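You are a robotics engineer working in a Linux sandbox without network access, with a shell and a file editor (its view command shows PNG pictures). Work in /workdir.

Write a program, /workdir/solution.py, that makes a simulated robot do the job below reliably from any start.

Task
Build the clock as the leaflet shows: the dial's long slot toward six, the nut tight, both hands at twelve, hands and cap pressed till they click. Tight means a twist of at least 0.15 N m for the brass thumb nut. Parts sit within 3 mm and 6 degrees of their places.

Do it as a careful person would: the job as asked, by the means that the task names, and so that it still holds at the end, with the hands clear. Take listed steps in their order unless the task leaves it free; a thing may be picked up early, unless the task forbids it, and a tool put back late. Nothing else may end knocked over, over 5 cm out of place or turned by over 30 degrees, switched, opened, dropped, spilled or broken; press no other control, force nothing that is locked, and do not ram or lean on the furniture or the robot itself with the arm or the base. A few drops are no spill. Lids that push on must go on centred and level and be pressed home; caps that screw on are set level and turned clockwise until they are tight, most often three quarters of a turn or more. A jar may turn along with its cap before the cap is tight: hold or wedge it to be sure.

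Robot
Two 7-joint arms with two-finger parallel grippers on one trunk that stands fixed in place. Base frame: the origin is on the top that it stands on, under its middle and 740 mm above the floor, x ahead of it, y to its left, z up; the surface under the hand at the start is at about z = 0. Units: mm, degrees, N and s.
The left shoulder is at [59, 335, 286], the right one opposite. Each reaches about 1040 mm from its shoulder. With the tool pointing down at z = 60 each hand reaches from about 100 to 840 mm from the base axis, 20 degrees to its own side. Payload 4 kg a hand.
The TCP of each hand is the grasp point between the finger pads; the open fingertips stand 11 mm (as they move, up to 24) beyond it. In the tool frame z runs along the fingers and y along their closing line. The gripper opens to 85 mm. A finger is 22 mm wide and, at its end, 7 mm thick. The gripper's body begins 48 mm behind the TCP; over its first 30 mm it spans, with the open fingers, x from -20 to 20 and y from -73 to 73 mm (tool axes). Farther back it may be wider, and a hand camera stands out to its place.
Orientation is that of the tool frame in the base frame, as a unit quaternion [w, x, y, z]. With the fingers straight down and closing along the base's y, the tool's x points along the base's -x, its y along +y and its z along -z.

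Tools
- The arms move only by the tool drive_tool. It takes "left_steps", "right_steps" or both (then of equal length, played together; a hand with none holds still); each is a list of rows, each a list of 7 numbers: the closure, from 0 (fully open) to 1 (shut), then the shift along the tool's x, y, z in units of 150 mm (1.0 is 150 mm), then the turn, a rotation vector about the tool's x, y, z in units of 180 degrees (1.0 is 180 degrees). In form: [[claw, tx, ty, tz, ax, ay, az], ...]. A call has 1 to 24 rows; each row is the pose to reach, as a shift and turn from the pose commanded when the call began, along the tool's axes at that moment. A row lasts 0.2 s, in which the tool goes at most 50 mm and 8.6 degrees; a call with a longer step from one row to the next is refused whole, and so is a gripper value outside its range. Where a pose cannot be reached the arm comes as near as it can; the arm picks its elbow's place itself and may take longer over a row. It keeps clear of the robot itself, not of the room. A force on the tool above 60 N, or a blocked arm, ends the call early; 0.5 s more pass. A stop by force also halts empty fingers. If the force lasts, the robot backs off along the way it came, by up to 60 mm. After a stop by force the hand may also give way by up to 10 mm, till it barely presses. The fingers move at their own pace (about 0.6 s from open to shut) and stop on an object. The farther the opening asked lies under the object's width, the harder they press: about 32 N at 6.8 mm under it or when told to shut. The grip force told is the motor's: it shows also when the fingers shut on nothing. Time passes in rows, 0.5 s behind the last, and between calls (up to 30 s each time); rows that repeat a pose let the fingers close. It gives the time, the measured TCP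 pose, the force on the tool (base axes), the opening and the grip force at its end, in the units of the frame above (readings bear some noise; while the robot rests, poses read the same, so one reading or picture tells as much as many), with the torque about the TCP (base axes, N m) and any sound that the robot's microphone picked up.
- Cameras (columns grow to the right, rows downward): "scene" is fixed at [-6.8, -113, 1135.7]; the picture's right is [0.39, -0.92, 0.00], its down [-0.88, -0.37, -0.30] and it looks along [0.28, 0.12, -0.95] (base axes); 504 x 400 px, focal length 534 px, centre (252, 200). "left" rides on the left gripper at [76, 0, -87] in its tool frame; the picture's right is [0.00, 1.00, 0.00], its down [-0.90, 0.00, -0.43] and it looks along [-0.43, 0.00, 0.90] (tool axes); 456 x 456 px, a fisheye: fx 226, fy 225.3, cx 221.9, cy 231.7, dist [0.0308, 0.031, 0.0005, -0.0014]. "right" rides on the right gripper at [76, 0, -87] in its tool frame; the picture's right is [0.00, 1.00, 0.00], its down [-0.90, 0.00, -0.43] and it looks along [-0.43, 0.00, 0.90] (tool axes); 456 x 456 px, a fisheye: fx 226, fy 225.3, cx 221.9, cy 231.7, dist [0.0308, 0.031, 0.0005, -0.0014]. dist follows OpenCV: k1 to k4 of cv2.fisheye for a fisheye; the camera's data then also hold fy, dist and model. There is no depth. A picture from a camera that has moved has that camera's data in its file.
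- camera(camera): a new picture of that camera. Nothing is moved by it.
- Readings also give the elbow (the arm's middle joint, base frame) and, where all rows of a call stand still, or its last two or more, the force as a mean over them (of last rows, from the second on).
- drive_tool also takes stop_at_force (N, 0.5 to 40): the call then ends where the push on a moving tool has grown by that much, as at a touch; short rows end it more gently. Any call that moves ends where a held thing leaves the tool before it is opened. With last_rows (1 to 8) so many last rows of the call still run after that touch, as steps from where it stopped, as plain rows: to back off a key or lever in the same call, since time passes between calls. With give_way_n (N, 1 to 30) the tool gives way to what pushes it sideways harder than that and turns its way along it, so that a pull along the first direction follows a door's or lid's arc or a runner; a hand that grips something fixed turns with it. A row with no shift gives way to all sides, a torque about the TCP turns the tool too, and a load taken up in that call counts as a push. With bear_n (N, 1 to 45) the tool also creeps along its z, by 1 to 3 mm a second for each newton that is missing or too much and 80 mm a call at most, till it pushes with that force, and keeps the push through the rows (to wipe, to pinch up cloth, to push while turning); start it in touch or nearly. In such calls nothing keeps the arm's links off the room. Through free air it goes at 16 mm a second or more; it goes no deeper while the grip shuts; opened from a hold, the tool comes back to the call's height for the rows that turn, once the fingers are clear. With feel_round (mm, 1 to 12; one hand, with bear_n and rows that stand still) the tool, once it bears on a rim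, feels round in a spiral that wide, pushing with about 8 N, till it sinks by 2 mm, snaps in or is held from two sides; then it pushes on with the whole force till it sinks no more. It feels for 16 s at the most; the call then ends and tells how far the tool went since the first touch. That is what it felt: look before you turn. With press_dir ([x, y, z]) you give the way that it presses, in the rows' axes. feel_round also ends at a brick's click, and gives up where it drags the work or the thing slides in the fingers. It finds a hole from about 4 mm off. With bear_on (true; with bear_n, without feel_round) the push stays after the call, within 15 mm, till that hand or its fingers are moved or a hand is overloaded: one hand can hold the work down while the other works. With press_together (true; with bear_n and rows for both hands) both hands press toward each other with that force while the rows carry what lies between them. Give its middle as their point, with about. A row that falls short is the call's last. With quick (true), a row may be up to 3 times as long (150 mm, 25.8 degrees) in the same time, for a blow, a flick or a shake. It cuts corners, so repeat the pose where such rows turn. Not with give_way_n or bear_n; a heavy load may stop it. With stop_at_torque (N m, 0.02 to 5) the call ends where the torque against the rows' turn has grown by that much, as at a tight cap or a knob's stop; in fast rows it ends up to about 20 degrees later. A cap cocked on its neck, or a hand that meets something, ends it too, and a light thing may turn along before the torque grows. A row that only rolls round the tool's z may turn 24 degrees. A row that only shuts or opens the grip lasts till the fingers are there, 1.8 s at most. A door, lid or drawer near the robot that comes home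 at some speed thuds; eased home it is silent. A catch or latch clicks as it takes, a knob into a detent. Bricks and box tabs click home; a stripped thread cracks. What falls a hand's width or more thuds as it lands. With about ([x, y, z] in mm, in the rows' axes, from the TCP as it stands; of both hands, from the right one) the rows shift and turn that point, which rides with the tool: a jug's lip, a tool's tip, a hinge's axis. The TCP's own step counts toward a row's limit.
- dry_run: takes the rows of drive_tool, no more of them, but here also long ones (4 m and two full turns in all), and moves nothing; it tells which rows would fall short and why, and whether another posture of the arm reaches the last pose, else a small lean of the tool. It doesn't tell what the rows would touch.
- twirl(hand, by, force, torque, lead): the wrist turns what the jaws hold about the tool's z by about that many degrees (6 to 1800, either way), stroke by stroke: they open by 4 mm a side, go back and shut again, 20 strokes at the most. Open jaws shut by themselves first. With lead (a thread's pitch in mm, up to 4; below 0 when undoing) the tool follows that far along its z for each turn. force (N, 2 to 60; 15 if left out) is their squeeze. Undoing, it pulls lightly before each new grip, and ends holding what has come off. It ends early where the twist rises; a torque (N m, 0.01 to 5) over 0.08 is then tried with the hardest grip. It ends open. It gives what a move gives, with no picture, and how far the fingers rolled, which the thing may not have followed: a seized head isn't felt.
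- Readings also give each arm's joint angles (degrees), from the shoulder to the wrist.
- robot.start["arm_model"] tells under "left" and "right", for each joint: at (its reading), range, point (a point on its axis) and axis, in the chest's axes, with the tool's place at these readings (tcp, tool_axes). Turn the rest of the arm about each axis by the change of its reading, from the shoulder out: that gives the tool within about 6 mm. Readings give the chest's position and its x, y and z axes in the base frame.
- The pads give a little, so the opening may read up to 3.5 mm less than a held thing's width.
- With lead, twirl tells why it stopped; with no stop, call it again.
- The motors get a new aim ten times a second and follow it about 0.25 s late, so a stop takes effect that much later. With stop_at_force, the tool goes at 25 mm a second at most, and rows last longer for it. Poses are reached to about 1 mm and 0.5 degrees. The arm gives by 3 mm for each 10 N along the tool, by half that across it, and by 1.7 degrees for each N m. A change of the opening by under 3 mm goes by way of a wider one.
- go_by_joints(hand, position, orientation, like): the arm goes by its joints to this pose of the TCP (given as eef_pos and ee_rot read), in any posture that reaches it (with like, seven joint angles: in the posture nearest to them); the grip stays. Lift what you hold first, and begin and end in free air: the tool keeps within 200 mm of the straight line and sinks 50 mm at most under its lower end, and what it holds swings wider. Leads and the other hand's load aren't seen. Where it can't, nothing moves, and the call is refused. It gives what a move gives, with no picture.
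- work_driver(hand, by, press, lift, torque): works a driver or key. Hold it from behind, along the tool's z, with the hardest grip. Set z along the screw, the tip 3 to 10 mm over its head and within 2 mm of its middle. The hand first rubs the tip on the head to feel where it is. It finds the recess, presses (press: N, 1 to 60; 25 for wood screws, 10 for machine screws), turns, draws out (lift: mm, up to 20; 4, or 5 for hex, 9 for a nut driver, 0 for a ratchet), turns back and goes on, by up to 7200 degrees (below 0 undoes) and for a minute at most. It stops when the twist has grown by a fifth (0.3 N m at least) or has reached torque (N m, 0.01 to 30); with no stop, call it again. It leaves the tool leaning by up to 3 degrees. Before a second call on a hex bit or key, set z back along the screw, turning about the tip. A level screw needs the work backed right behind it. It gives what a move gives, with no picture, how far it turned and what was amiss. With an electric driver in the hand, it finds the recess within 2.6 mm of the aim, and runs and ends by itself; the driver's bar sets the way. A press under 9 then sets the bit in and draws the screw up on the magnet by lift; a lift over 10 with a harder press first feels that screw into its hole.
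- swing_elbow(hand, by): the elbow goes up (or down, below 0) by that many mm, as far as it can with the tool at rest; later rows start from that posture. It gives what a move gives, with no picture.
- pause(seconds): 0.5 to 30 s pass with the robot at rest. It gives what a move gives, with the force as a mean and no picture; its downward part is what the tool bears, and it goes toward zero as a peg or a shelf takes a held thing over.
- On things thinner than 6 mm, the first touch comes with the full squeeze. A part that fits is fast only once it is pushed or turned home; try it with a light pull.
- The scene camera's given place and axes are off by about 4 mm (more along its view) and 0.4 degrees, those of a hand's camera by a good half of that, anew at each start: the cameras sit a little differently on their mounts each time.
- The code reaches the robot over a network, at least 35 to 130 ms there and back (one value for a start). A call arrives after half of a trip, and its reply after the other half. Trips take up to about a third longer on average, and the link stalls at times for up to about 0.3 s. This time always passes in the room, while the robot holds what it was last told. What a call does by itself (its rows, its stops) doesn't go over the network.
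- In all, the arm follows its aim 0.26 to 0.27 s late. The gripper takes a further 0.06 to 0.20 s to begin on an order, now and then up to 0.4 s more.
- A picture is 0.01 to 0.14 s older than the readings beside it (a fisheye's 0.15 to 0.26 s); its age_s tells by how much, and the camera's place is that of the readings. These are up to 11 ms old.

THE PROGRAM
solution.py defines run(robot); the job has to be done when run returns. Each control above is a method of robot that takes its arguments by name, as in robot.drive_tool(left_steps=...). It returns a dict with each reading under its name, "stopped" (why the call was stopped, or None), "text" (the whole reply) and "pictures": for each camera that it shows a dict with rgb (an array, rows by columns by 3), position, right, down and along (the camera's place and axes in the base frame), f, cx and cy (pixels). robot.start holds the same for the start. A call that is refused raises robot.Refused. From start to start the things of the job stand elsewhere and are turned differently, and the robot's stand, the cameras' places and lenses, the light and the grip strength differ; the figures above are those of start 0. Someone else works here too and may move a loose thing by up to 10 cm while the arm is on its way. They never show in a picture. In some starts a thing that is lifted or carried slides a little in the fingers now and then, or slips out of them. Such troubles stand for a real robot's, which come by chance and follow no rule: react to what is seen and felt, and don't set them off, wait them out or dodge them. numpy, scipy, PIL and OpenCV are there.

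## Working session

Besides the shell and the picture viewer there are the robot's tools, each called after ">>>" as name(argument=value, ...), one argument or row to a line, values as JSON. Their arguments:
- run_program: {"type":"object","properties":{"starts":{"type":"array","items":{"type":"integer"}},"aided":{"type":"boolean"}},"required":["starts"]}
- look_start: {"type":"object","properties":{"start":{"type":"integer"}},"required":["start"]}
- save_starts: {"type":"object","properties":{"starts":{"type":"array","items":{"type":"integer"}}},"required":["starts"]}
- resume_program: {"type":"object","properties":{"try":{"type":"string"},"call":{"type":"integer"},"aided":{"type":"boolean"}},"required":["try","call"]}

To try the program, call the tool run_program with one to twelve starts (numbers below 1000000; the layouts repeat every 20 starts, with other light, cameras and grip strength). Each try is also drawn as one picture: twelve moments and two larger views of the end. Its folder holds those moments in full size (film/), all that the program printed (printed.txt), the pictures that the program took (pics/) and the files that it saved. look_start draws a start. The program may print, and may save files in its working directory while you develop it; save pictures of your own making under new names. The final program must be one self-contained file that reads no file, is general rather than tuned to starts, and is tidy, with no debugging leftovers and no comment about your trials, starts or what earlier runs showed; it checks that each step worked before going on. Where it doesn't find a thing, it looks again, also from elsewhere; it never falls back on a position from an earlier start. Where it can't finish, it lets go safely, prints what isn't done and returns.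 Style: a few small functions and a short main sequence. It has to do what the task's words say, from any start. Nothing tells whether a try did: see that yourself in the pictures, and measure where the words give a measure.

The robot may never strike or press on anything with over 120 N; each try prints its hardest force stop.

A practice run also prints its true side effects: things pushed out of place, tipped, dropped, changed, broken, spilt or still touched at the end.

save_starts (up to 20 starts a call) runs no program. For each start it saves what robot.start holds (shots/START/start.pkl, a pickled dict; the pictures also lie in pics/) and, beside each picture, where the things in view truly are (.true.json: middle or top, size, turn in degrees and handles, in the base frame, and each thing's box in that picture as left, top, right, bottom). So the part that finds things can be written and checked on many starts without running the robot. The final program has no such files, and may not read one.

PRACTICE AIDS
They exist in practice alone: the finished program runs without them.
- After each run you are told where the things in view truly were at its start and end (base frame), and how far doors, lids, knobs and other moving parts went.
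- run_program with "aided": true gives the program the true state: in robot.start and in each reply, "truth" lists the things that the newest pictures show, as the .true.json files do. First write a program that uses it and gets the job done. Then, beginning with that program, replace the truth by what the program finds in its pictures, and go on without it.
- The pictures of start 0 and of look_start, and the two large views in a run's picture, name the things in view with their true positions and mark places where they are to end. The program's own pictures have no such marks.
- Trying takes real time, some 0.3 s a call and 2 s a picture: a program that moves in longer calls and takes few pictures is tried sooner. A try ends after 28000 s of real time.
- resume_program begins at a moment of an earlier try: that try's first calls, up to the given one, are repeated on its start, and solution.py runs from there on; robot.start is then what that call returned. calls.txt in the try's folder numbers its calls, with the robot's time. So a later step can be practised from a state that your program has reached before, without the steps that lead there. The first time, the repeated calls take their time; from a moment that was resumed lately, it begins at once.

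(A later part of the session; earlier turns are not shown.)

```bash
cd /workdir && cat src/i_steps.py
```

```text
# ---------------------------------------------------------------- the dial

CRADLE_WIDTH, CRADLE_DEPTH = 66, 7
STAND_TOP, THREAD_TOP = 36.0, 47.0


def cradle(side, lean, gap=0.0):
    """The pose, from the dial's foot, of an open hand whose finger edges take its rim from one side.

    Leaning fingers reach under the dial and bear it; upright ones pinch a dial that lies flat.
    """
    touch = heading(side) * (np.sqrt(DIAL_RADIUS ** 2 - CRADLE_WIDTH ** 2 / 4) + gap)
    if lean:
        return aimed(pointing(side, lean, side), touch, (11, 0, tip_reach(CRADLE_WIDTH) - CRADLE_DEPTH))
    return aimed(pointing(side + 180), touch, (-11, 0, tip_reach(CRADLE_WIDTH) + 0.8))


@dataclass
class Cradle:
    """Both hands about the dial: each one's side and lean, and how far they stand off its rim."""
    hands: dict
    gap: float = 0.0

    def poses(self, at, more=0.0):
        return {arm: at @ cradle(side, lean, self.gap + more) for arm, (side, lean) in self.hands.items()}

    @property
    def squeeze(self):
        left, right = self.hands
        return (left.read('contact_force') - right.read('contact_force')) @ unit(left.tool[:3, 3] - right.tool[:3, 3])

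    @property
    def hang(self):
        """How far the fingers reach under the dial."""
        return max(heading(lean)[:2] @ (CRADLE_DEPTH, 22) for _, lean in self.hands.values())


def dial_stops(bench, start, turn):
    """The poses through which the cradle goes, from above the dial's stand down to the back."""
    end = level(*bench.back[:2, 3], turn)
    return np.array([shifted(start, 60 * Z), start, shifted(end, 90 * Z), shifted(end, 40 * Z)])


def choose_cradle(bench, start, wanted, views):
    """The best way to hold the dial, and by how much to turn it on the way."""
    options = grid(range(0, 205, 5), (0, 15, 22, 30, 37))
    skew = np.abs(options[:, None, 0] - options[:, 0])
    solids = [s for s in bench.solids() if s[4] != DIAL_RADIUS + 2] + boards(views, start[:3, 3], 112, 8)
    sides = [options, options + (180, 0)]
    poses = [np.array([cradle(*option, 5) for option in side]) for side in sides]
    costs = np.where(options[:, 1], options[:, 1] / 5, 12) + np.abs(options[:, 0] - 105) / 30
    costs = [costs + crowding(start @ hand, CRADLE_WIDTH, solids, 0) + CHANCE.random(len(options)) * bench.setbacks
             for hand in poses]
    turns = np.array([np.clip(wanted, -30, 30), 0, -20, 20, -40, 40, -60, 60, -80, 80])
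    totals = []
    for turn in turns:
        left, right = (effort(arm, dial_stops(bench, start, turn) @ hand[:, None]) + cost
                       for arm, hand, cost in zip(bench.arms, poses, costs))
        totals.append(left[:, None] + right + np.where(skew <= 20, skew / 3, np.inf) + abs(turn) / 8 + 3 * (turn != wanted))
    if not np.isfinite(np.min(totals)):
        raise Trouble('the hands have no room beside the dial')
    k, *picks = np.unravel_index(np.argmin(totals), np.shape(totals))
    return Cradle({arm: side[i] for arm, side, i in zip(bench.arms, sides, picks)}), turns[k]


def see_dial(bench, arm, near):
    """The pose of the dial that lies about here, or None; and the two pictures taken of it."""
    views = two_looks(bench, arm, near, 45)
    return measure_dial(views, near), views


def is_on_shaft(bench, dial):
    return dial is not None and norm(dial[:3, 3] - bench.back[:3, 3] - HUB_TOP * Z) < 4


def resting_pose(bench, dial):
    """The dial's pose without its turn about its axis, and at the height of what it lies flat on."""
    at = pose(dial[:3, 3], unit(np.cross(Z, dial[:3, 2])) * tilt_of(dial))
    floors = np.array([0, BOARD_TOP, BACK_TOP, STAND_TOP]) - at[2, 3]
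    return shifted(at, min(floors, key=abs) * Z * (tilt_of(at) < 1 and np.abs(floors).min() < 3))


def close_cradle(bench, hands, start, turn):
    """Brings both hands down beside the dial and together till they bear on its rim."""
    for arm in bench.arms[::-1]:
        arm.open(CRADLE_WIDTH)
        route = [hands.poses(stop, 35 * (k == 0))[arm] for k, stop in enumerate(dial_stops(bench, start, turn))]
        go(arm, [route], 0, bench.solids())
    move(hands.poses(start @ pose(20 * Z), 8), 15, stop_at_force=6)
    move(hands.poses(start, 8), 2, stop_at_force=4)
    if any(arm.miss(goal) > 3 for arm, goal in hands.poses(start, 8).items()):
        raise Trouble('the fingers met something beside the dial')
    for hands.gap in np.arange(1.5, -8, -0.7):
        move(hands.poses(start), 4)
        if hands.squeeze > 11:
            return
    raise Trouble('the dial is not between the hands')


def carry_dial(hands, start, end):
    """Takes the cradle slowly to another pose, in short stages after each of which its squeeze is corrected."""
    change = inverse(start) @ end
    shift, turn = change[:3, 3], turn_of(change)
    for share in np.linspace(0, 1, 2 + int(max(norm(turn) / 6, norm(shift) / 60)))[1:]:
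        move(hands.poses(start @ pose(shift * share, turn * share)), 4)
        print('   squeeze', round(hands.squeeze, 1))  # DEBUG
        if hands.squeeze < 3:
            raise Trouble('the dial slipped from the hands')
        hands.gap += np.clip((hands.squeeze - 12) / 8, -0.5, 0.5)


def line_up_dial(bench, hands, at, grip):
    """Holds the dial over the shaft and measures both; returns the cradle's pose that centres it."""
    for _ in range(4):
        above = level(*bench.back[:2, 3], bearing(at[:3, 0]), SHAFT_TOP + 10)
        carry_dial(hands, at, shifted(above, 10 * Z))
        carry_dial(hands, above, above)
        views = [arm.look() for arm in bench.arms]
        held, share = fit_pose(views, dial_outline, above @ grip, (5, 5, 1, 1, 1, 5), reaches=(6, 4, 2, 1.5))
        print('   held dial', held[:3, 3] - above[:3, 3], turn_of(held), round(share, 2))  # DEBUG
        for view in views:
            view.blank(view.free, apply(held, DISC * 1.02))
        if see_back(bench, views):
            error = wrap(bearing(bench.back[:3, 0]) - bearing(held[:3, 0]))
            centre = bench.back[:3, 3] + above[:3, 3] - held[:3, 3]
            return level(*centre[:2], bearing(above[:3, 0]) + error * (abs(error) < 8))
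        at = shifted(above, 50 * Z)
        carry_dial(hands, above, at)
        found = sight_back([arm.look() for arm in bench.arms], [])
        if found is not None:
            bench.back = found @ level(0, 0, 30 * np.round(bearing((inverse(found) @ bench.back)[:3, 0]) / 30))
    raise Trouble('the back is not to be seen under the dial')


def fit_dial(bench):
    """Lifts the dial from its stand with both hands and lets it down over the shaft."""
    if bench.setbacks:
        find_dial(bench)
    dial, views = see_dial(bench, bench.take(nearest_arm(bench, bench.dial[:3, 3])), bench.dial[:3, 3])
    if dial is None:
        raise Trouble('the dial is not where it was')
    bench.dial, bench.dial_is_on = dial, is_on_shaft(bench, dial)
    if bench.dial_is_on:
        return
    start = resting_pose(bench, dial)
    bench.notice(views, start[:3, 3], 160)
    hands, turn = choose_cradle(bench, start, wrap(bearing(bench.back[:3, 0]) - bearing(dial[:3, 0])), views)
    print('   cradle', list(hands.hands.values()), turn)  # DEBUG
    close_cradle(bench, hands, start, turn)
    way = [start, shifted(start, 45 * Z), level(*start[:2, 3], 0, 90), level(*bench.back[:2, 3], turn, 90)]
    for here, there in itertools.pairwise(way):
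        carry_dial(hands, here, there)
    seat = line_up_dial(bench, hands, way[-1], aimed(inverse(start) @ dial, np.zeros(3)))
    move(hands.poses(shifted(seat, (SHAFT_TOP + 4) * Z)), 4)
    offset = lower(hands.poses(shifted(seat, (THREAD_TOP - 3) * Z)), 1.2, 4, 1)
    if offset is not None:
        seat = shifted(seat, offset + max(HUB_TOP, BACK_TOP + hands.hang + 1) * Z)
        move(hands.poses(seat), 1, stop_at_force=4)
    seat = bench.arms[0].aim @ inverse(hands.poses(np.eye(4))[bench.arms[0]])
    move(hands.poses(seat, 2.5), 1)
    open_both(bench)
    move(hands.poses(shifted(seat, 3 * Z), 12), 3)
    move(hands.poses(shifted(seat, 80 * Z), 35), 20)
    arm = bench.take(clock_arm(bench))
    find_back(bench, arm)
    dial_error(bench, arm)
    bench.dial_is_on = True


def open_both(bench):
    for arm in bench.arms:
        arm.claw = 0.0
    drive({arm: [[0] * 7] for arm in bench.arms})


def dial_error(bench, arm):
    """By how much the dial on the shaft has to turn to have its long slot toward six."""
    dial, views = see_dial(bench, arm, bench.back[:3, 3] + HUB_TOP * Z)
    if not see_back(bench, views):
        find_back(bench, arm)
        dial, views = see_dial(bench, arm, bench.back[:3, 3] + HUB_TOP * Z)
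        see_back(bench, views)
    if not is_on_shaft(bench, dial):
        raise Trouble('the dial is not on the shaft')
    return wrap(bearing(bench.back[:3, 0]) - bearing(dial[:3, 0]))


def spin_dial(bench, arm, by):
    """Turns the dial on the shaft with two fingertips."""
    arm.open(CRADLE_WIDTH)
    face = bench.back[:3, 3] + DIAL_TOP * Z
    tools = aimed(SPINS @ pointing(0), face, (0, 0, tip_reach(CRADLE_WIDTH)))
    routes = np.stack([shifted(tools, 40 * Z), tools @ pose(turn=-by / 2 * Z), tools @ pose(turn=-by * Z)], 1)
    tool = tools[go(arm, routes, 0, bench.solids())]
    arm.line(shifted(tool, 4 * Z), 10, stop_at_force=5)
    arm.line(shifted(tool, -4 * Z), 0.5, stop_at_force=3)
    arm.line(shifted(arm.aim, -1.7 * Z))
    print('   spin', round(by, 1), arm.tool[2, 3] - tool[2, 3], arm.read('contact_force'))  # DEBUG
    arm.line(arm.aim @ pose(turn=-by * Z))
    print('   spun', arm.read('contact_force'), arm.read('ft_torque'))  # DEBUG
    arm.line(shifted(arm.aim, 40 * Z), 10)


def set_dial(bench):
    """Turns the dial till its long slot points to six."""
    arm = bench.take(clock_arm(bench))
    for _ in range(8):
        error = dial_error(bench, arm)
        if abs(error) < 2:
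            return
        spin_dial(bench, arm, np.clip(error + np.sign(error), -80, 80))
    raise Trouble('the dial does not turn to its place')
```

```bash
cd /workdir && ls runs | tail -12; for r in runs/04[0-3]*; do echo == $r; cut -c1-200 $r/log.txt | tail -22; done
```

```text
035_start70
035_start74
035_start75
035_start77
036_start75
037_start75
038_start75
039_start65
040_start65
041_start65
042_start65
043_start65
== runs/040_start65
3 32.8 0.187 {'back': -103.0, 'dial': -103.0, 'nut': 34.0} [0.  0.7 3.3]
3 35.8 0.047 {'back': -103.0, 'dial': -103.0, 'nut': 34.0} [ 0.5 -0.1  1.4]
3 38.9 0.01 {'back': -103.0, 'dial': -103.0, 'nut': 34.0} [-0.7  0.   0.8]
3 42.1 0.03 {'back': -103.0, 'dial': -103.0, 'nut': 34.0} [0.7 0.5 0.7]
3 44.8 -0.04 {'back': -103.0, 'dial': -103.0, 'nut': 34.0} [-0.8 -0.3  0.5]
3 48.0 -0.077 {'back': -103.0, 'dial': -103.0, 'nut': 34.0} [-0.1 -4.8  0.1]
3 51.0 -0.007 {'back': -103.0, 'dial': -103.0, 'nut': 34.0} [-1.9 -3.5  0.6]
3 53.7 0.097 {'back': -103.0, 'dial': -103.0, 'nut': 34.0} [-1.   0.2  0.6]
3 56.5 0.207 {'back': -103.0, 'dial': -103.0, 'nut': 33.0} [-2.6 -2.3 -1. ]
3 59.7 0.243 {'back': -103.0, 'dial': -103.0, 'nut': 33.0} [-0.7 -2.9  0.5]
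3 62.9 0.093 {'back': -103.0, 'dial': -103.0, 'nut': 33.0} [-0.4 -3.   0.6]
3 65.6 0.12 {'back': -103.0, 'dial': -103.0, 'nut': 32.0} [-0.4 -3.2  0.6]
3 69.0 0.05 {'back': -103.0, 'dial': -103.0, 'nut': 32.0} [-0.8 -0.7 -0.3]
3 71.7 0.073 {'back': -103.0, 'dial': -103.0, 'nut': 32.0} [ 0.  -3.5  0.1]
3 75.0 -0.057 {'back': -103.0, 'dial': -103.0, 'nut': 32.0} [ 0.4 -0.5  0.1]
3 77.8 -0.05 {'back': -103.0, 'dial': -103.0, 'nut': 32.0} [-1.  -1.2 -0.3]
3 81.2 -0.043 {'back': -103.0, 'dial': -103.0, 'nut': 32.0} [-2.6 -2.3  0.6]
3 83.7 0.1 {'back': -103.0, 'dial': -103.0, 'nut': 32.0} [-3.1 -1.3  1.6]
3 86.6 0.143 {'back': -103.0, 'dial': -103.0, 'nut': 32.0} [-1.7 -2.6  1.3]
3 89.7 0.177 {'back': -103.0, 'dial': -103.0, 'nut': 32.0} [-3.3 -1.2  1.6]
3 92.6 0.11 {'back': -103.0, 'dial': -103.0, 'nut': 31.0} [-3.4 -0.6  2.6]
-0.007 {'back': -103.0, 'dial': -103.0, 'nut': 31.0}
== runs/041_start65
0.2 [-90.0, -90.0, 54.0] 11 {'stopped': 'the twist at the wrist rose to the torque asked for', 'fingers rolled': 2.0, 'strokes': 2} 64.4 [ 0.  -2.  13.6]
     ~ twirl None the twist at the wrist rose to the torque asked for
0.2 [-90.0, -90.0, 50.0] 11 {'stopped': 'the twist at the wrist rose to the torque asked for', 'fingers rolled': 1.0, 'strokes': 2} 64.5 [-0.2 -1.4 13.6]
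     ~ twirl None the twist at the wrist rose to the torque asked for
0.25 [-90.0, -90.0, 47.0] 11 {'stopped': 'the twist at the wrist rose to the torque asked for', 'fingers rolled': 1.0, 'strokes': 2} 64.7 [-1.5 -1.4 13.6]
     ~ twirl None the twist at the wrist rose to the torque asked for
0.3 [-90.0, -90.0, 47.0] 27 {'stopped': 'the twist at the wrist rose to the torque asked for', 'fingers rolled': 120.0, 'strokes': 4} 65.4 [-0.1 -1.7 14. ]
     ~ twirl None the twist at the wrist rose to the torque asked for
0.3 [-90.0, -90.0, 46.0] 18 {'stopped': 'the twist at the wrist rose to the torque asked for', 'fingers rolled': 108.0, 'strokes': 3} 65.8 [-0.8 -1.5 13.8]
0.4 [-90.0, -90.0, 45.0] 20 {'stopped': None, 'fingers rolled': 180.0, 'strokes': 2} 66.5 [-0.8 -1.7 13.8]
['time: 577.3', 'fingers rolled: 180.0', 'strokes: 2']
     ~ drive_tool None stopped in row 3 (left hand): the torque grew by the amount asked; the
undo 0.1 [-90.0, -90.0, 45.0] 1.6 0.2 33.9
     ~ drive_tool None stopped in row 2 (left hand): the torque grew by the amount asked; the
undo 0.15 [-90.0, -90.0, 45.0] 0.6 0.15 33.7
     ~ drive_tool None stopped in row 3 (left hand): the torque grew by the amount asked; the
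undo 0.2 [-90.0, -90.0, 45.0] 1.3 0.12 33.4
     ~ drive_tool None stopped in row 3 (left hand): the torque grew by the amount asked; the
undo 0.25 [-90.0, -90.0, 45.0] 0.8 0.09 34.0
     ~ drive_tool None stopped in row 3 (left hand): the torque grew by the amount asked; the
undo 0.3 [-90.0, -90.0, 45.0] 3.2 -0.06 33.5
undo 0.35 [-85.0, -85.0, 51.0] 29.8 -0.15 33.3
== runs/042_start65
19.8 0.09 -0.03 -0.01 0.15 [-97.0, 44.0] 24.1
21.8 0.11 0.11 0.11 -0.05 [-98.0, 43.0] 24.1
23.8 0.15 -0.03 -0.05 0.06 [-98.0, 43.0] 23.3
25.8 0.10 0.06 -0.12 -0.13 [-98.0, 43.0] 23.3
27.9 0.02 -0.09 -0.13 -0.10 [-98.0, 43.0] 23.3
30.0 0.10 0.10 -0.06 -0.09 [-98.0, 43.0] 23.4
31.7 0.16 0.16 -0.11 -0.10 [-98.0, 43.0] 23.4
33.6 0.25 -0.04 0.04 0.09 [-98.0, 42.0] 23.4
35.9 0.24 0.18 0.04 0.02 [-99.0, 41.0] 23.4
37.7 0.16 -0.01 0.00 0.00 [-100.0, 40.0] 23.4
39.7 0.12 -0.02 0.07 0.17 [-100.0, 39.0] 23.5
41.7 0.34 0.22 0.20 0.23 [-100.0, 38.0] 23.5
43.7 0.42 0.16 0.05 0.14 [-100.0, 37.0] 23.5
45.8 0.28 0.19 0.26 0.07 [-100.0, 37.0] 23.5
47.5 0.25 0.17 0.22 0.04 [-100.0, 36.0] 23.5
49.5 0.25 0.11 0.15 0.13 [-100.0, 36.0] 23.9
51.8 0.19 0.04 0.14 0.04 [-100.0, 36.0] 23.9
53.8 0.16 0.15 -0.02 -0.10 [-100.0, 36.0] 23.9
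55.9 0.17 0.08 -0.01 0.13 [-101.0, 36.0] 23.9
58.0 0.13 0.17 0.11 -0.03 [-101.0, 36.0] 23.9
60.1 0.15 -0.12 -0.04 0.01 [-101.0, 36.0] 23.9

== runs/043_start65
    press 13.2 [-0.9 -0.6  6.1]
    press 13.2 [-0.5 -0.6  5.7]
    press 13.2 [-0.3 -1.3  8.8]
    press 13.1 [-0.4 -0.8  8.1]
    press 13.1 [-0.3  1.4 11.1]
    press 13.1 [ 0.4  0.6 10.1]
    press 13.1 [ 0.7 -1.4 13. ]
    press 13.1 [ 0.7 -0.2 15.9]
    press 13.1 [-0.1 -2.1 18.5]
    press 13.0 [ 0.9 -2.5 20.3]
   hold right [   6.2 -109.8   39.5] 50.0 [-0.   0.3 -1. ] [ 0.9 -2.5 20.3]
(-90.0, 145.0)
     ~ drive_tool None stopped in row 3 (left hand): the torque grew by the amount asked; the
roll 30 2 0.2 did 0.8 True -0.11 -0.03 0.08 -0.03 (-90.0, 144.0) 23.5 [-0.9  0.1  1.4]
     ~ drive_tool None stopped in row 3 (left hand): the torque grew by the amount asked; the
roll 30 2 0.25 did 1.6 True -0.13 -0.05 0.02 0.14 (-90.0, 141.0) 23.8 [-1.   0.  -0.2]
roll 30 2 0.3 did 29.4 False 0.27 0.16 0.02 0.01 (-90.0, 138.0) 23.2 [-0.4  0.   0.9]
roll 48 2 0.4 did 47.6 False 0.02 -0.04 0.07 -0.01 (-90.0, 137.0) 24.1 [-0.7  0.8  1.6]
roll 48 2 0.6 did 47.8 False 0.16 0.09 0.09 0.06 (-90.0, 136.0) 24.1 [-0.9  0.   0. ]
roll 72 6 0.8 did 71.2 False 0.26 0.26 0.27 0.10 (-92.0, 136.0) 24.3 [-1.6  0.2  2.1]
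roll 96 24 1 did 95.2 False 0.34 0.31 0.22 0.34 (-92.0, 135.0) 23.6 [-2.9 -0.3  1.6]
```

```bash
cd /workdir && cat t/c1.py; cat t/r1.py | head -50; cat ed.py; cat lg.sh
```

```text
import sys; sys.path.insert(0,'.')
from dd import *
import time
def setup(n):
    F=Fake(n); B=Bench(F); T=truth(n)
    c,yaw=backof(T); d=tfind(T,'dial')
    B.back=level(*c[:2],yaw); B.dial=level(*d['centre'][:2],d['yaw']+90,36); B.stand=B.dial[:3,3].copy()
    return B,yaw,d
for n in range(20):
    try: B,yaw,d=setup(n)
    except Exception as e: print(n,'no truth',e); continue
    if n==0: B.sightings=[Sighting(CAP,np.array([342,-319,10.]),[],2)]
    import lib
    lib.boards=lambda *a:[]
    t=time.time(); h,turn=choose_cradle(B,resting_pose(B,B.dial),wrap(yaw-d['yaw']-90),[])
    print(n,B.back[:2,3].round(),round(yaw),B.stand[:2].round(),round(wrap(yaw-d['yaw']-90)),list(h.hands.values()),turn,round(time.time()-t,1))
B,yaw,d=setup(0)
for tilt in (22,):
  for b in range(0,360,45):
    c=B.back[:3,3]+45*heading(b)+50*Z
    B.dial=pose(c,tilt*heading(b+90))
    try:
        h,turn=choose_cradle(B,resting_pose(B,B.dial),10,[]); print(b,list(h.hands.values()),turn)
    except Trouble as e: print(b,e)
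import sys,time; sys.path.insert(0,'.'); sys.path.insert(0,'t')
from dd import *
import lib, collections
from g1 import bench_of
stats=collections.Counter()
rng=np.random.default_rng(int(sys.argv[2]) if len(sys.argv)>2 else 1)
ERR={n:rng.normal(0,0.6,7) for n in ('left','right')}
def setq(arm,goal,q):
    r=arm.shared['reply']; r[arm.name+'_eef_pos']=goal[:3,3]; r[arm.name+'_ee_rot']=np.roll(Rotation.from_matrix(goal[:3,:3]).as_quat(),1); r[arm.name+'_joint angles']=q+ERR[arm.name]; r[arm.name+'_gripper_width']=30; arm.aim=goal
def line(arm,goal,*a,**k):
    o,room=arm.postures(goal[None]); q=o[0,np.abs(o[0]-arm.read('joint angles')).sum(-1).argmin()]; setq(arm,goal,q); stats['line']+=1
def swing(arm,goal,q): setq(arm,goal,q); stats['swing']+=1
Arm.line=line; Arm.swing=swing; Arm.look=lambda a:None
def pr(*a):
    stats[a[0].strip()+(str(a[1]) if 'legs' in a[0] else '')]+=1
    if a[1] is None and stats['   p']<6: stats['   p']+=1; print(*a)
lib.print=pr
for s in map(int,sys.argv[1].split(',')):
    B,V=bench_of(s); B.arms[0].robot.Refused=KeyError
    t=time.time()
    for k in range(60):
        arm=B.arms[rng.integers(2)]
        p=np.array([rng.uniform(-30,B.stand[0]+100),arm.side*rng.uniform(-350,600),10])
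        if rng.random()<0.3: p=B.back[:3,3]+45*Z
        if distance_to(ROBOT_SOLIDS,p[None])[0]<10: continue
        try:
            if rng.random()<0.3: park(arm,B.solids())
            look_at(arm,p,B.solids()); stats['ok']+=1
            if rng.random()<0.6:
                tools=aimed(ATTITUDES,p)
                go(arm,from_above(tools),lean_of(tools)/10+crowding(tools,30,B.solids(p),-30)+3*rng.random(len(tools)),B.solids(p)); stats['ok2']+=1
        except Trouble as e: print(e,p); stats['fail']+=1
    print(s,dict(stats),round(time.time()-t))
import glob
def rep(a,b,f=None,count=1):
    hits=[g for g in ([f] if f else sorted(glob.glob('src/*.py'))) if a in open(g).read()]
    assert len(hits)==1,(len(hits),a[:70])
    s=open(hits[0]).read(); assert count!=1 or s.count(a)==1,(s.count(a),a[:70]); open(hits[0],'w').write(s.replace(a,b))
def fun(name,new):
    """replace a top-level def/class"""
    import re
    for g in sorted(glob.glob('src/*.py')):
        s=open(g).read(); m=re.search(r'^(@dataclass[^\n]*\n)?(def|class) '+name+r'\b.*?(?=^\n\n\S|\Z)',s,re.S|re.M)
        if m: open(g,'w').write(s[:m.start()]+(new.strip('\n')+'\n' if new else '')+s[m.end()+(0 if new else 2):]); return
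    raise KeyError(name)
#!/bin/bash
# compact log
grep -v -E '^   (back|squeeze|width|twirl|spot|held dial)|^    press|~ drive_tool None stopped in row' $1/log.txt | sed -E 's/np.float64//g; s/array//g; s/ +/ /g' | cut -c1-${2:-170}
```

```bash
cd /workdir && cat src/e_parts.py src/f_back.py | cut -c1-170
```

```text
# ---------------------------------------------------------------- the small parts

def shares(rgb):
    """Red, green and blue as shares of their sum."""
    return np.moveaxis((rgb + 5) / (rgb.sum(-1, keepdims=True) + 15), -1, 0)


def is_green(rgb):
    r, g, b = shares(rgb)
    return (g - np.maximum(r, b) > 0.045) & (b - r < 0.08)


def is_blue(rgb):
    r, g, b = shares(rgb)
    return b - np.maximum(r, g) > 0.15


def is_red(rgb):
    r, g, b = shares(rgb)
    return (r - 2 * g + b > 0.1) & (r - b > 0.12)


def is_brass(rgb):
    r, g, b = shares(rgb)
    return (g - b > 0.185) & (r > g - 0.02) & (r - 2 * g + b < 0.03)


def is_black(rgb):
    r, g, b = shares(rgb)
    grey = rgb.mean(-1).astype(np.uint8)
    return (grey < 0.58 * cv2.medianBlur(grey, len(grey) // 10 * 2 + 1)) & (np.abs(r - b) < 0.1)


def lathed(*profile, count=24):
    return np.vstack([circle(radius, z, count) for radius, z in profile])


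def pointer(root, widest, length):
    """A clock hand: its hub, and its blade along x."""
    edge = np.array([[5, root, 0], [0.7 * length, widest, 0], [length, 0.1, 0]])
    blade = np.vstack([edge, edge * [1, -1, 1]])
    return [lathed((8, 0), (8, 6.4)), np.vstack([blade, blade + 1.3 * Z])]


@dataclass(eq=False)
class Kind:
    """A kind of part.  Its frame lies in the middle of its foot, with z up along its axis.

    `tips` is the height over its foot at which the fingertips end when they hold it.
    """
    name: str
    coloured: object
    pieces: list
    tips: float
    bore: float = 0.0
    mix: tuple = LOCAL

    def __post_init__(self):
        self.points = np.vstack(self.pieces)
        self.radius, self.height = self.pieces[0][:, 0].max(), self.pieces[0][:, 2].max()
        self.has_blade = len(self.pieces) > 1
        self.middle = self.height / 2 * Z
        self.centre = self.middle + self.has_blade * self.points[:, 0].max() / 3 * X
        self.span = norm(self.points - self.centre).max()

    def outline(self, view, at):
        parts = [silhouette(self.pieces, view, at, self.mix)]
        eye = unit(apply(inverse(at), view.origin) - self.middle)
        if self.bore and abs(eye[2]) > 0.3:
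            face = (eye[2] > 0) * self.height * Z
            points, tangents, mix = rings(face, self.bore, BRIGHT, 16)
            parts.append((points, tangents * np.sign(eye[2]), mix))
        return joined(*parts)


BEAD = [lathed((8, 0), (8.8, 0.8), (8.8, 14.5), (8.1, 16.4), (6.3, 18), (3.3, 18.9))]
ORANGE = Kind('orange bead', is_red, BEAD, 7.5, mix=(-0.6, 0.8, -0.2))
BLUE_BEAD = Kind('blue bead', is_blue, BEAD, 7.5)
GREEN = Kind('green bead', is_green, BEAD, 7.5, mix=(0.6, -0.8, 0.2))
NUMERALS = [ORANGE if hour == 0 else GREEN if hour % 3 else BLUE_BEAD for hour in range(12)]
NUT = Kind('nut', is_brass, [lathed((11.6, 0), (11.6, 9))], 1.5, 4.25)
CAP = Kind('cap', is_brass, [lathed((6.9, 0), (6.9, 9.1), (4, 11.8))], 2)
HOUR = Kind('hour hand', is_black, pointer(3.4, 5.1, 50), 1, 2.9)
MINUTE = Kind('minute hand', is_red, pointer(2.3, 3.5, 72), 1, 1.65)
CELL = 0.7


def tilt_of(poses):
    return angle_between(poses[..., :3, 2], Z)


def turned(*angles):
    """Attitudes for all combinations of these turns about z, y and x."""
    angles = grid(*angles)
    poses = np.tile(np.eye(4), (len(angles), 1, 1))
    poses[:, :3, :3] = Rotation.from_euler('ZYX', angles, degrees=True).as_matrix()
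    return poses


SPINS = turned(np.arange(0, 360, 15), [0], [0])


def leaning_attitudes(kind, yaw):
    """The ways in which a part may lean or lie; a blade points roughly along yaw."""
    if kind.has_blade:
        return turned(yaw + np.add.outer([0, 180], np.arange(-10, 11, 5)).ravel(), [-14, 0, 14], [-80, -40, 0, 40, 80, 180])
    return turned(np.arange(0, 360, 15), [20, 35, 50, 70, 90] if kind is NUT else [25, 60, 90, 180], [0])


def edge_field(image, faint):
    """Two channels that give the doubled direction of edges; all but faint edges count alike."""
    along, across = (np.atleast_3d(ndimage.gaussian_filter(image, 1, order, axes=(0, 1))) for order in ((1, 0), (0, 1)))
    a, b, mixed = (along ** 2).sum(-1), (across ** 2).sum(-1), (along * across).sum(-1)
    return np.dstack([a - b, 2 * mixed]) / (a + b + faint ** 2)[..., None]


def cast(eye, points, centre):
    """The cells of a plan view about a centre in which an eye sees these points."""
    return (eye + (points - eye) * (centre[2] - eye[2]) / (points[:, 2:] - eye[2]) - centre)[:, :2] / CELL


def template(kind, eye, at, centre):
    """Weights for a plan view's edges and colour that add up to 1 where it shows the part."""
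    half = int(kind.span * 1.25 / CELL) + 5
    shape = np.zeros((2 * half + 1,) * 2, np.uint8)
    for piece in kind.pieces:
        corners = (16 * (cast(eye, apply(at, piece), centre)[:, ::-1] + half)).astype(np.int32)
        cv2.fillConvexPoly(shape, cv2.convexHull(corners), 255, cv2.LINE_AA, 4)
    shape = shape.astype(np.float32) / 255
    edges = edge_field(shape, 0.3)
    border = cv2.dilate(shape, np.ones((7, 7))) - shape
    return np.dstack([0.7 * edges / norm(edges).sum(), 0.3 * (shape / shape.sum() - border / border.sum())])


def match(kind, views, near, attitudes, reach, rise=10):
    """For each attitude, the pose near a point at which the part matches the pictures best, and how well."""
    poses = aimed(attitudes, near, kind.centre)
    shifts = grid(*[np.arange(-reach, reach + 0.1)] * 2, np.arange(-rise, rise + 1, 2))
    scores = np.zeros((len(poses), len(shifts)), np.float32)
    for view in views:
        cells = cast(view.origin, near + shifts, near).round().astype(int)
        margin = np.abs(cells).max()
        _, rgb, shown = plan_view(view, near, (margin + int(kind.span * 1.25 / CELL) + 5) * CELL, CELL)
        field = (np.dstack([edge_field(rgb, 3), kind.coloured(rgb)]) * shown[..., None]).astype(np.float32)
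        for score, at in zip(scores, poses):
            response = cv2.matchTemplate(field, template(kind, view.origin, at, near).astype(np.float32), cv2.TM_CCORR)
            score += response[tuple((cells + margin).T)] / len(views)
    return shifted(poses, shifts[scores.argmax(1)]), scores.max(1)


def refine(kind, views, guess, rise=3.0, tipping=0.01):
    spread = (3, 3, rise, tipping, tipping, 10 if kind.has_blade else 0.01)
    return fit_pose(views, kind.outline, guess, spread, guess @ pose(kind.middle), (2.5, 2, 1.5, 1.5))


def upright_attitudes(kind):
    return turned(np.arange(0, 360 if kind.has_blade else 1, 3), [0], [0])


def oddness(kind, tilt):
    """How unlikely a part is to rest at this tilt."""
    if kind.has_blade or kind is NUT or abs(tilt - 90) < 12:
        return 0.1
    return 0.2 if kind is CAP and tilt > 168 else 0.35


def measure(kind, views, near, reach=20):
    """A part's pose from close pictures; None if they don't show it near that point."""
    poses, scores = match(kind, views, near, upright_attitudes(kind), reach)
    if scores.max() < 0.36:
        return None
    guess = poses[scores.argmax()]
    best, share = refine(kind, views, guess)
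    best_score = share + scores.max()
    DEBUG.append((0, round(share, 2), round(float(scores.max()), 2)))  # DEBUG
    if share < 0.88:
        poses, scores = match(kind, views, apply(guess, kind.centre), leaning_attitudes(kind, bearing(guess[:3, 0])), 14)
        for _ in range(3):
            guess = poses[scores.argmax()]
            at, share = refine(kind, views, guess, tipping=10)
            score = share + scores.max() - oddness(kind, tilt_of(at))
            DEBUG.append((round(float(tilt_of(at))), round(share, 2), round(float(scores.max()), 2)))  # DEBUG
            if score > best_score:
                best, best_score = at, score
            scores[angle_between(poses[:, :3, 2], guess[:3, 2]) < 30] = 0
    return best if best_score > 1.1 else None


def measure_held(kind, view, grip):
    """A held part's pose in the tool frame, starting from what it was, and the share of its outline seen there."""
    guess = view.tool @ grip
    turns = turned(np.arange(-24, 25, 2) if kind.has_blade else [0], [0], [0])
    poses, scores = match(kind, [view], apply(guess, kind.centre), guess @ turns, 12 if kind.has_blade else 5, 0)
    guess = poses[scores.argmax()]
    ray = unit(apply(guess, kind.middle) - view.origin)
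    guess = shifted(guess, ray * (apply(view.tool @ grip, kind.middle) - apply(guess, kind.middle))[2] / ray[2])
    spread = (2, 1, 0.2, 0.01, 0.01, 10 if kind.has_blade else 0.01)
    at, share = fit_pose([view], kind.outline, guess, spread, aimed(view.tool, apply(guess, kind.middle)), (2.5, 2, 1.5, 1.5))
    return inverse(view.tool) @ at, share
DEBUG = []  # DEBUG


# ---------------------------------------------------------------- the back and the dial

BACK_TOP, BACK_RADIUS, HUB_TOP = 22.0, 124.0, 34.0
SOCKET_RING, SOCKET_RADIUS, SOCKET_FLOOR = 100.0, 9.45, 15.7
SOCKETS = SOCKET_RING * heading(-30.0 * np.arange(12))
FLAT = (10, 10, 0.01, 0.001, 0.001, 10)


def level(x, y, yaw, z=0.0):
    return pose((x, y, z), yaw * Z)


def warmth(rgb):
    """About 0 for the table, 0.13 for pine, 0.27 for oak and 0.4 for brass."""
    r, _, b = shares(rgb)
    return r - b


def ring_mean(values, shown, step, inner, outer):
    """Around each cell, the mean of the shown values between two radii."""
    ticks = np.arange(-np.ceil(outer / step), np.ceil(outer / step) + 1) * step
    radius = np.hypot(*np.meshgrid(ticks, ticks))
    kernel = ((radius >= inner) & (radius <= outer)).astype(np.float32)
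    total, count = (cv2.filter2D(v.astype(np.float32), -1, kernel / kernel.sum(), borderType=cv2.BORDER_CONSTANT)
                    for v in (values * shown, shown))
    return total / np.maximum(count, 0.45)


def back_outline(view, at, filled=()):
    """The back's rim and sockets.  Its x axis points to twelve; `filled` lists the hours that have a bead."""
    empty = np.setdiff1d(np.arange(12), filled)
    above = np.maximum(BEAD[0] + SOCKET_FLOOR * Z, (-99, -99, BACK_TOP))
    beads = [silhouette([above + SOCKETS[hour]], view, at, NUMERALS[hour].mix, 5) for hour in filled]
    return joined(rings(BACK_TOP * Z, BACK_RADIUS, BLUE, 90),
                  rings(SOCKETS[empty] + BACK_TOP * Z, SOCKET_RADIUS, BRIGHT, 16), *beads)


def spot_back(view):
    """The rough pose of the oak back, up to a turn of whole hours; None if the picture lacks it."""
    points, rgb, shown = plan_view(view, view.origin * [1, 1, 0] + BACK_TOP * Z, 380, 2.5)
    oak = np.clip(warmth(rgb) / 0.22, 0, 1) * ~is_red(rgb)
    score = ring_mean(oak, shown, 2.5, 100, 122) - ring_mean(oak, shown, 2.5, 127, 140)
    score += np.minimum(score, 0.5) + ring_mean(oak, shown, 2.5, 80, 122) - 1
    centre = points[np.unravel_index(score.argmax(), score.shape)]
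    if score.max() < 0.4:
        return None
    turns = np.arange(0, 360, 1.5)
    pixels = view.project(centre + SOCKET_RING * heading(turns)[:, None] + circle(5, 0, 6))
    colour = np.log(sample(view.rgb, pixels).clip(0) + 20).mean(1)
    shown = view.shows(pixels).all(1)
    dark = norm(colour - np.percentile(colour[shown], [70, 50, 50], axis=0).diagonal())
    wave = np.sum((dark - dark[shown].mean()) * shown * np.exp(12j * np.radians(turns)))
    return level(*centre[:2], np.degrees(np.angle(wave)) / 12)


def turned_to_twelve(views, back):
    """The back's pose turned by whole hours so that its x axis points to the brass hanger."""
    patch = grid(np.arange(128, 148, 3), np.arange(-10, 11, 4), [1])
    options = [back @ level(0, 0, 30 * hour) for hour in range(12)]
    brass = np.zeros(12)
    for view in views:
        pixels = view.project(apply(np.array(options), patch))
        shown = view.shows(pixels) & (norm(view.hit(pixels, BACK_TOP)[..., :2] - back[:2, 3]) > BACK_RADIUS + 3)
        brass += np.sum(is_brass(sample(view.rgb, pixels).clip(0)) & shown, 1) / np.maximum(shown.sum(1), 10)
    order = np.argsort(brass)
    return options[order[-1]], (brass[order[-1]] - brass[order[-2]]) / len(views)


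DIAL_RADIUS, DIAL_THICKNESS, DIAL_TOP = 75.0, 4.0, 38.0
DISC = lathed((DIAL_RADIUS, 0), (DIAL_RADIUS, DIAL_THICKNESS), count=120)


def oval(angle, middle, length, width):
    """The outline of a mark on the dial that lies along a spoke."""
    spokes, at = circle(1, 0, 12), level(0, 0, angle, DIAL_THICKNESS)
    tangents = unit(np.cross(Z, spokes) * [length, width, 0]) @ at[:3, :3].T
    return apply(at, middle * X + spokes * [length, width, 0]), tangents, np.resize(RED, spokes.shape)


MARKS = [oval(180, 34.5, 9.2, 1.9)] + [oval(side * angle, *size) for side in (1, -1) for angle, *size in
                                       ((15.6, 47.2, 3, 3), (68, 48.5, 5.7, 1.7), (144, 46.3, 5.7, 1.7))]


def dial_outline(view, at):
    """The dial's rim and marks.  Its x axis points away from the long slot."""
    return joined(rings(DIAL_THICKNESS * Z, DIAL_RADIUS - 0.3, LOCAL, 90), *MARKS)


def is_teal(rgb):
    r, g, b = shares(rgb)
    return np.minimum(g, b) - r > 0.06


def dial_turn(views, at):
    """The dial's pose turned about its axis so that its marks lie on dark places."""
    options = at @ turned(range(360), [0], [0])
    points, tangents, _ = joined(*MARKS)
    outward = np.cross(tangents, Z)
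    contrast = np.zeros(len(options))
    for view in views:
        inner, outer = (view.project(apply(options, points + step * outward)) for step in (-1.5, 3))
        rise = np.log(sample(view.rgb[..., 0], outer).clip(20) / sample(view.rgb[..., 0], inner).clip(20))
        contrast += np.mean(rise.clip(-0.3, 0.3) * view.shows(inner) * view.shows(outer), 1)
    return options[contrast.argmax()]


def spot_dial(views, near, half, step, slopes=(np.eye(4),)):
    """The rough pose, up to a turn about its axis, at which the pictures best show the dial's teal border."""
    best, found = 0.6, None
    for z, slope in itertools.product(range(4, 60, 12), slopes):
        score = 0
        for view in views:
            points, rgb, shown = plan_view(view, near * [1, 1, 0] + z * Z, half, step, slope)
            teal = is_teal(rgb)
            score += np.maximum(sum(sign * ring_mean(teal, shown, step, *radii)
                                    for sign, *radii in ((1, 64, 74), (-1, 78, 90), (-1, 0, 55))), 0)
        if score.max() > best:
            best, found = score.max(), aimed(slope, points[np.unravel_index(score.argmax(), score.shape)], DIAL_THICKNESS * Z)
    print('   spot', None if found is None else (found[:3, 3], tilt_of(found).round()), round(best, 2))  # DEBUG
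    return found


def measure_dial(views, near):
    """The pose of the dial, which may lean, from close pictures; None if they don't show it."""
    slopes = [np.eye(4)] + [pose(turn=tilt * way) for tilt in (12, 24) for way in circle(1, 0, 8)]
    at = spot_dial(views, near, 150, 3, slopes)
    if at is None:
        return None
    at, _ = fit_pose(views, lambda *_: rings(DIAL_THICKNESS * Z, DIAL_RADIUS - 0.3, RED, 90), at, (10, 10, 10, 8, 8, 0.01),
                     reaches=(8, 6, 4, 2))
    at, share = fit_pose(views, dial_outline, dial_turn(views, at), (5, 5, 5, 3, 3, 10))
    print('   dial', at[:3, 3], bearing(at[:3, 0]).round(1), tilt_of(at).round(1), round(share, 2))  # DEBUG
    if tilt_of(at) < 2.5:
        at, share = fit_pose(views, dial_outline, level(*at[:2, 3], bearing(at[:3, 0]), at[2, 3]), (5, 5, 5, 0.001, 0.001, 5))
    return at if share > 0.45 else None


def sight_back(views, filled):
    """Where one of these pictures shows the back best; None if none does."""
    fits = [fit_pose([view], lambda *at: back_outline(*at, filled), guess, (10, 10, 10, 1, 1, 10), reaches=(6, 4, 2, 1.5))
            for view in views for guess in [spot_back(view)] if guess is not None]
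    at, share = max(fits, key=lambda fit: fit[1], default=(None, 0))
    return level(*at[:2, 3], bearing(at[:3, 0])) if share > 0.5 else None
```

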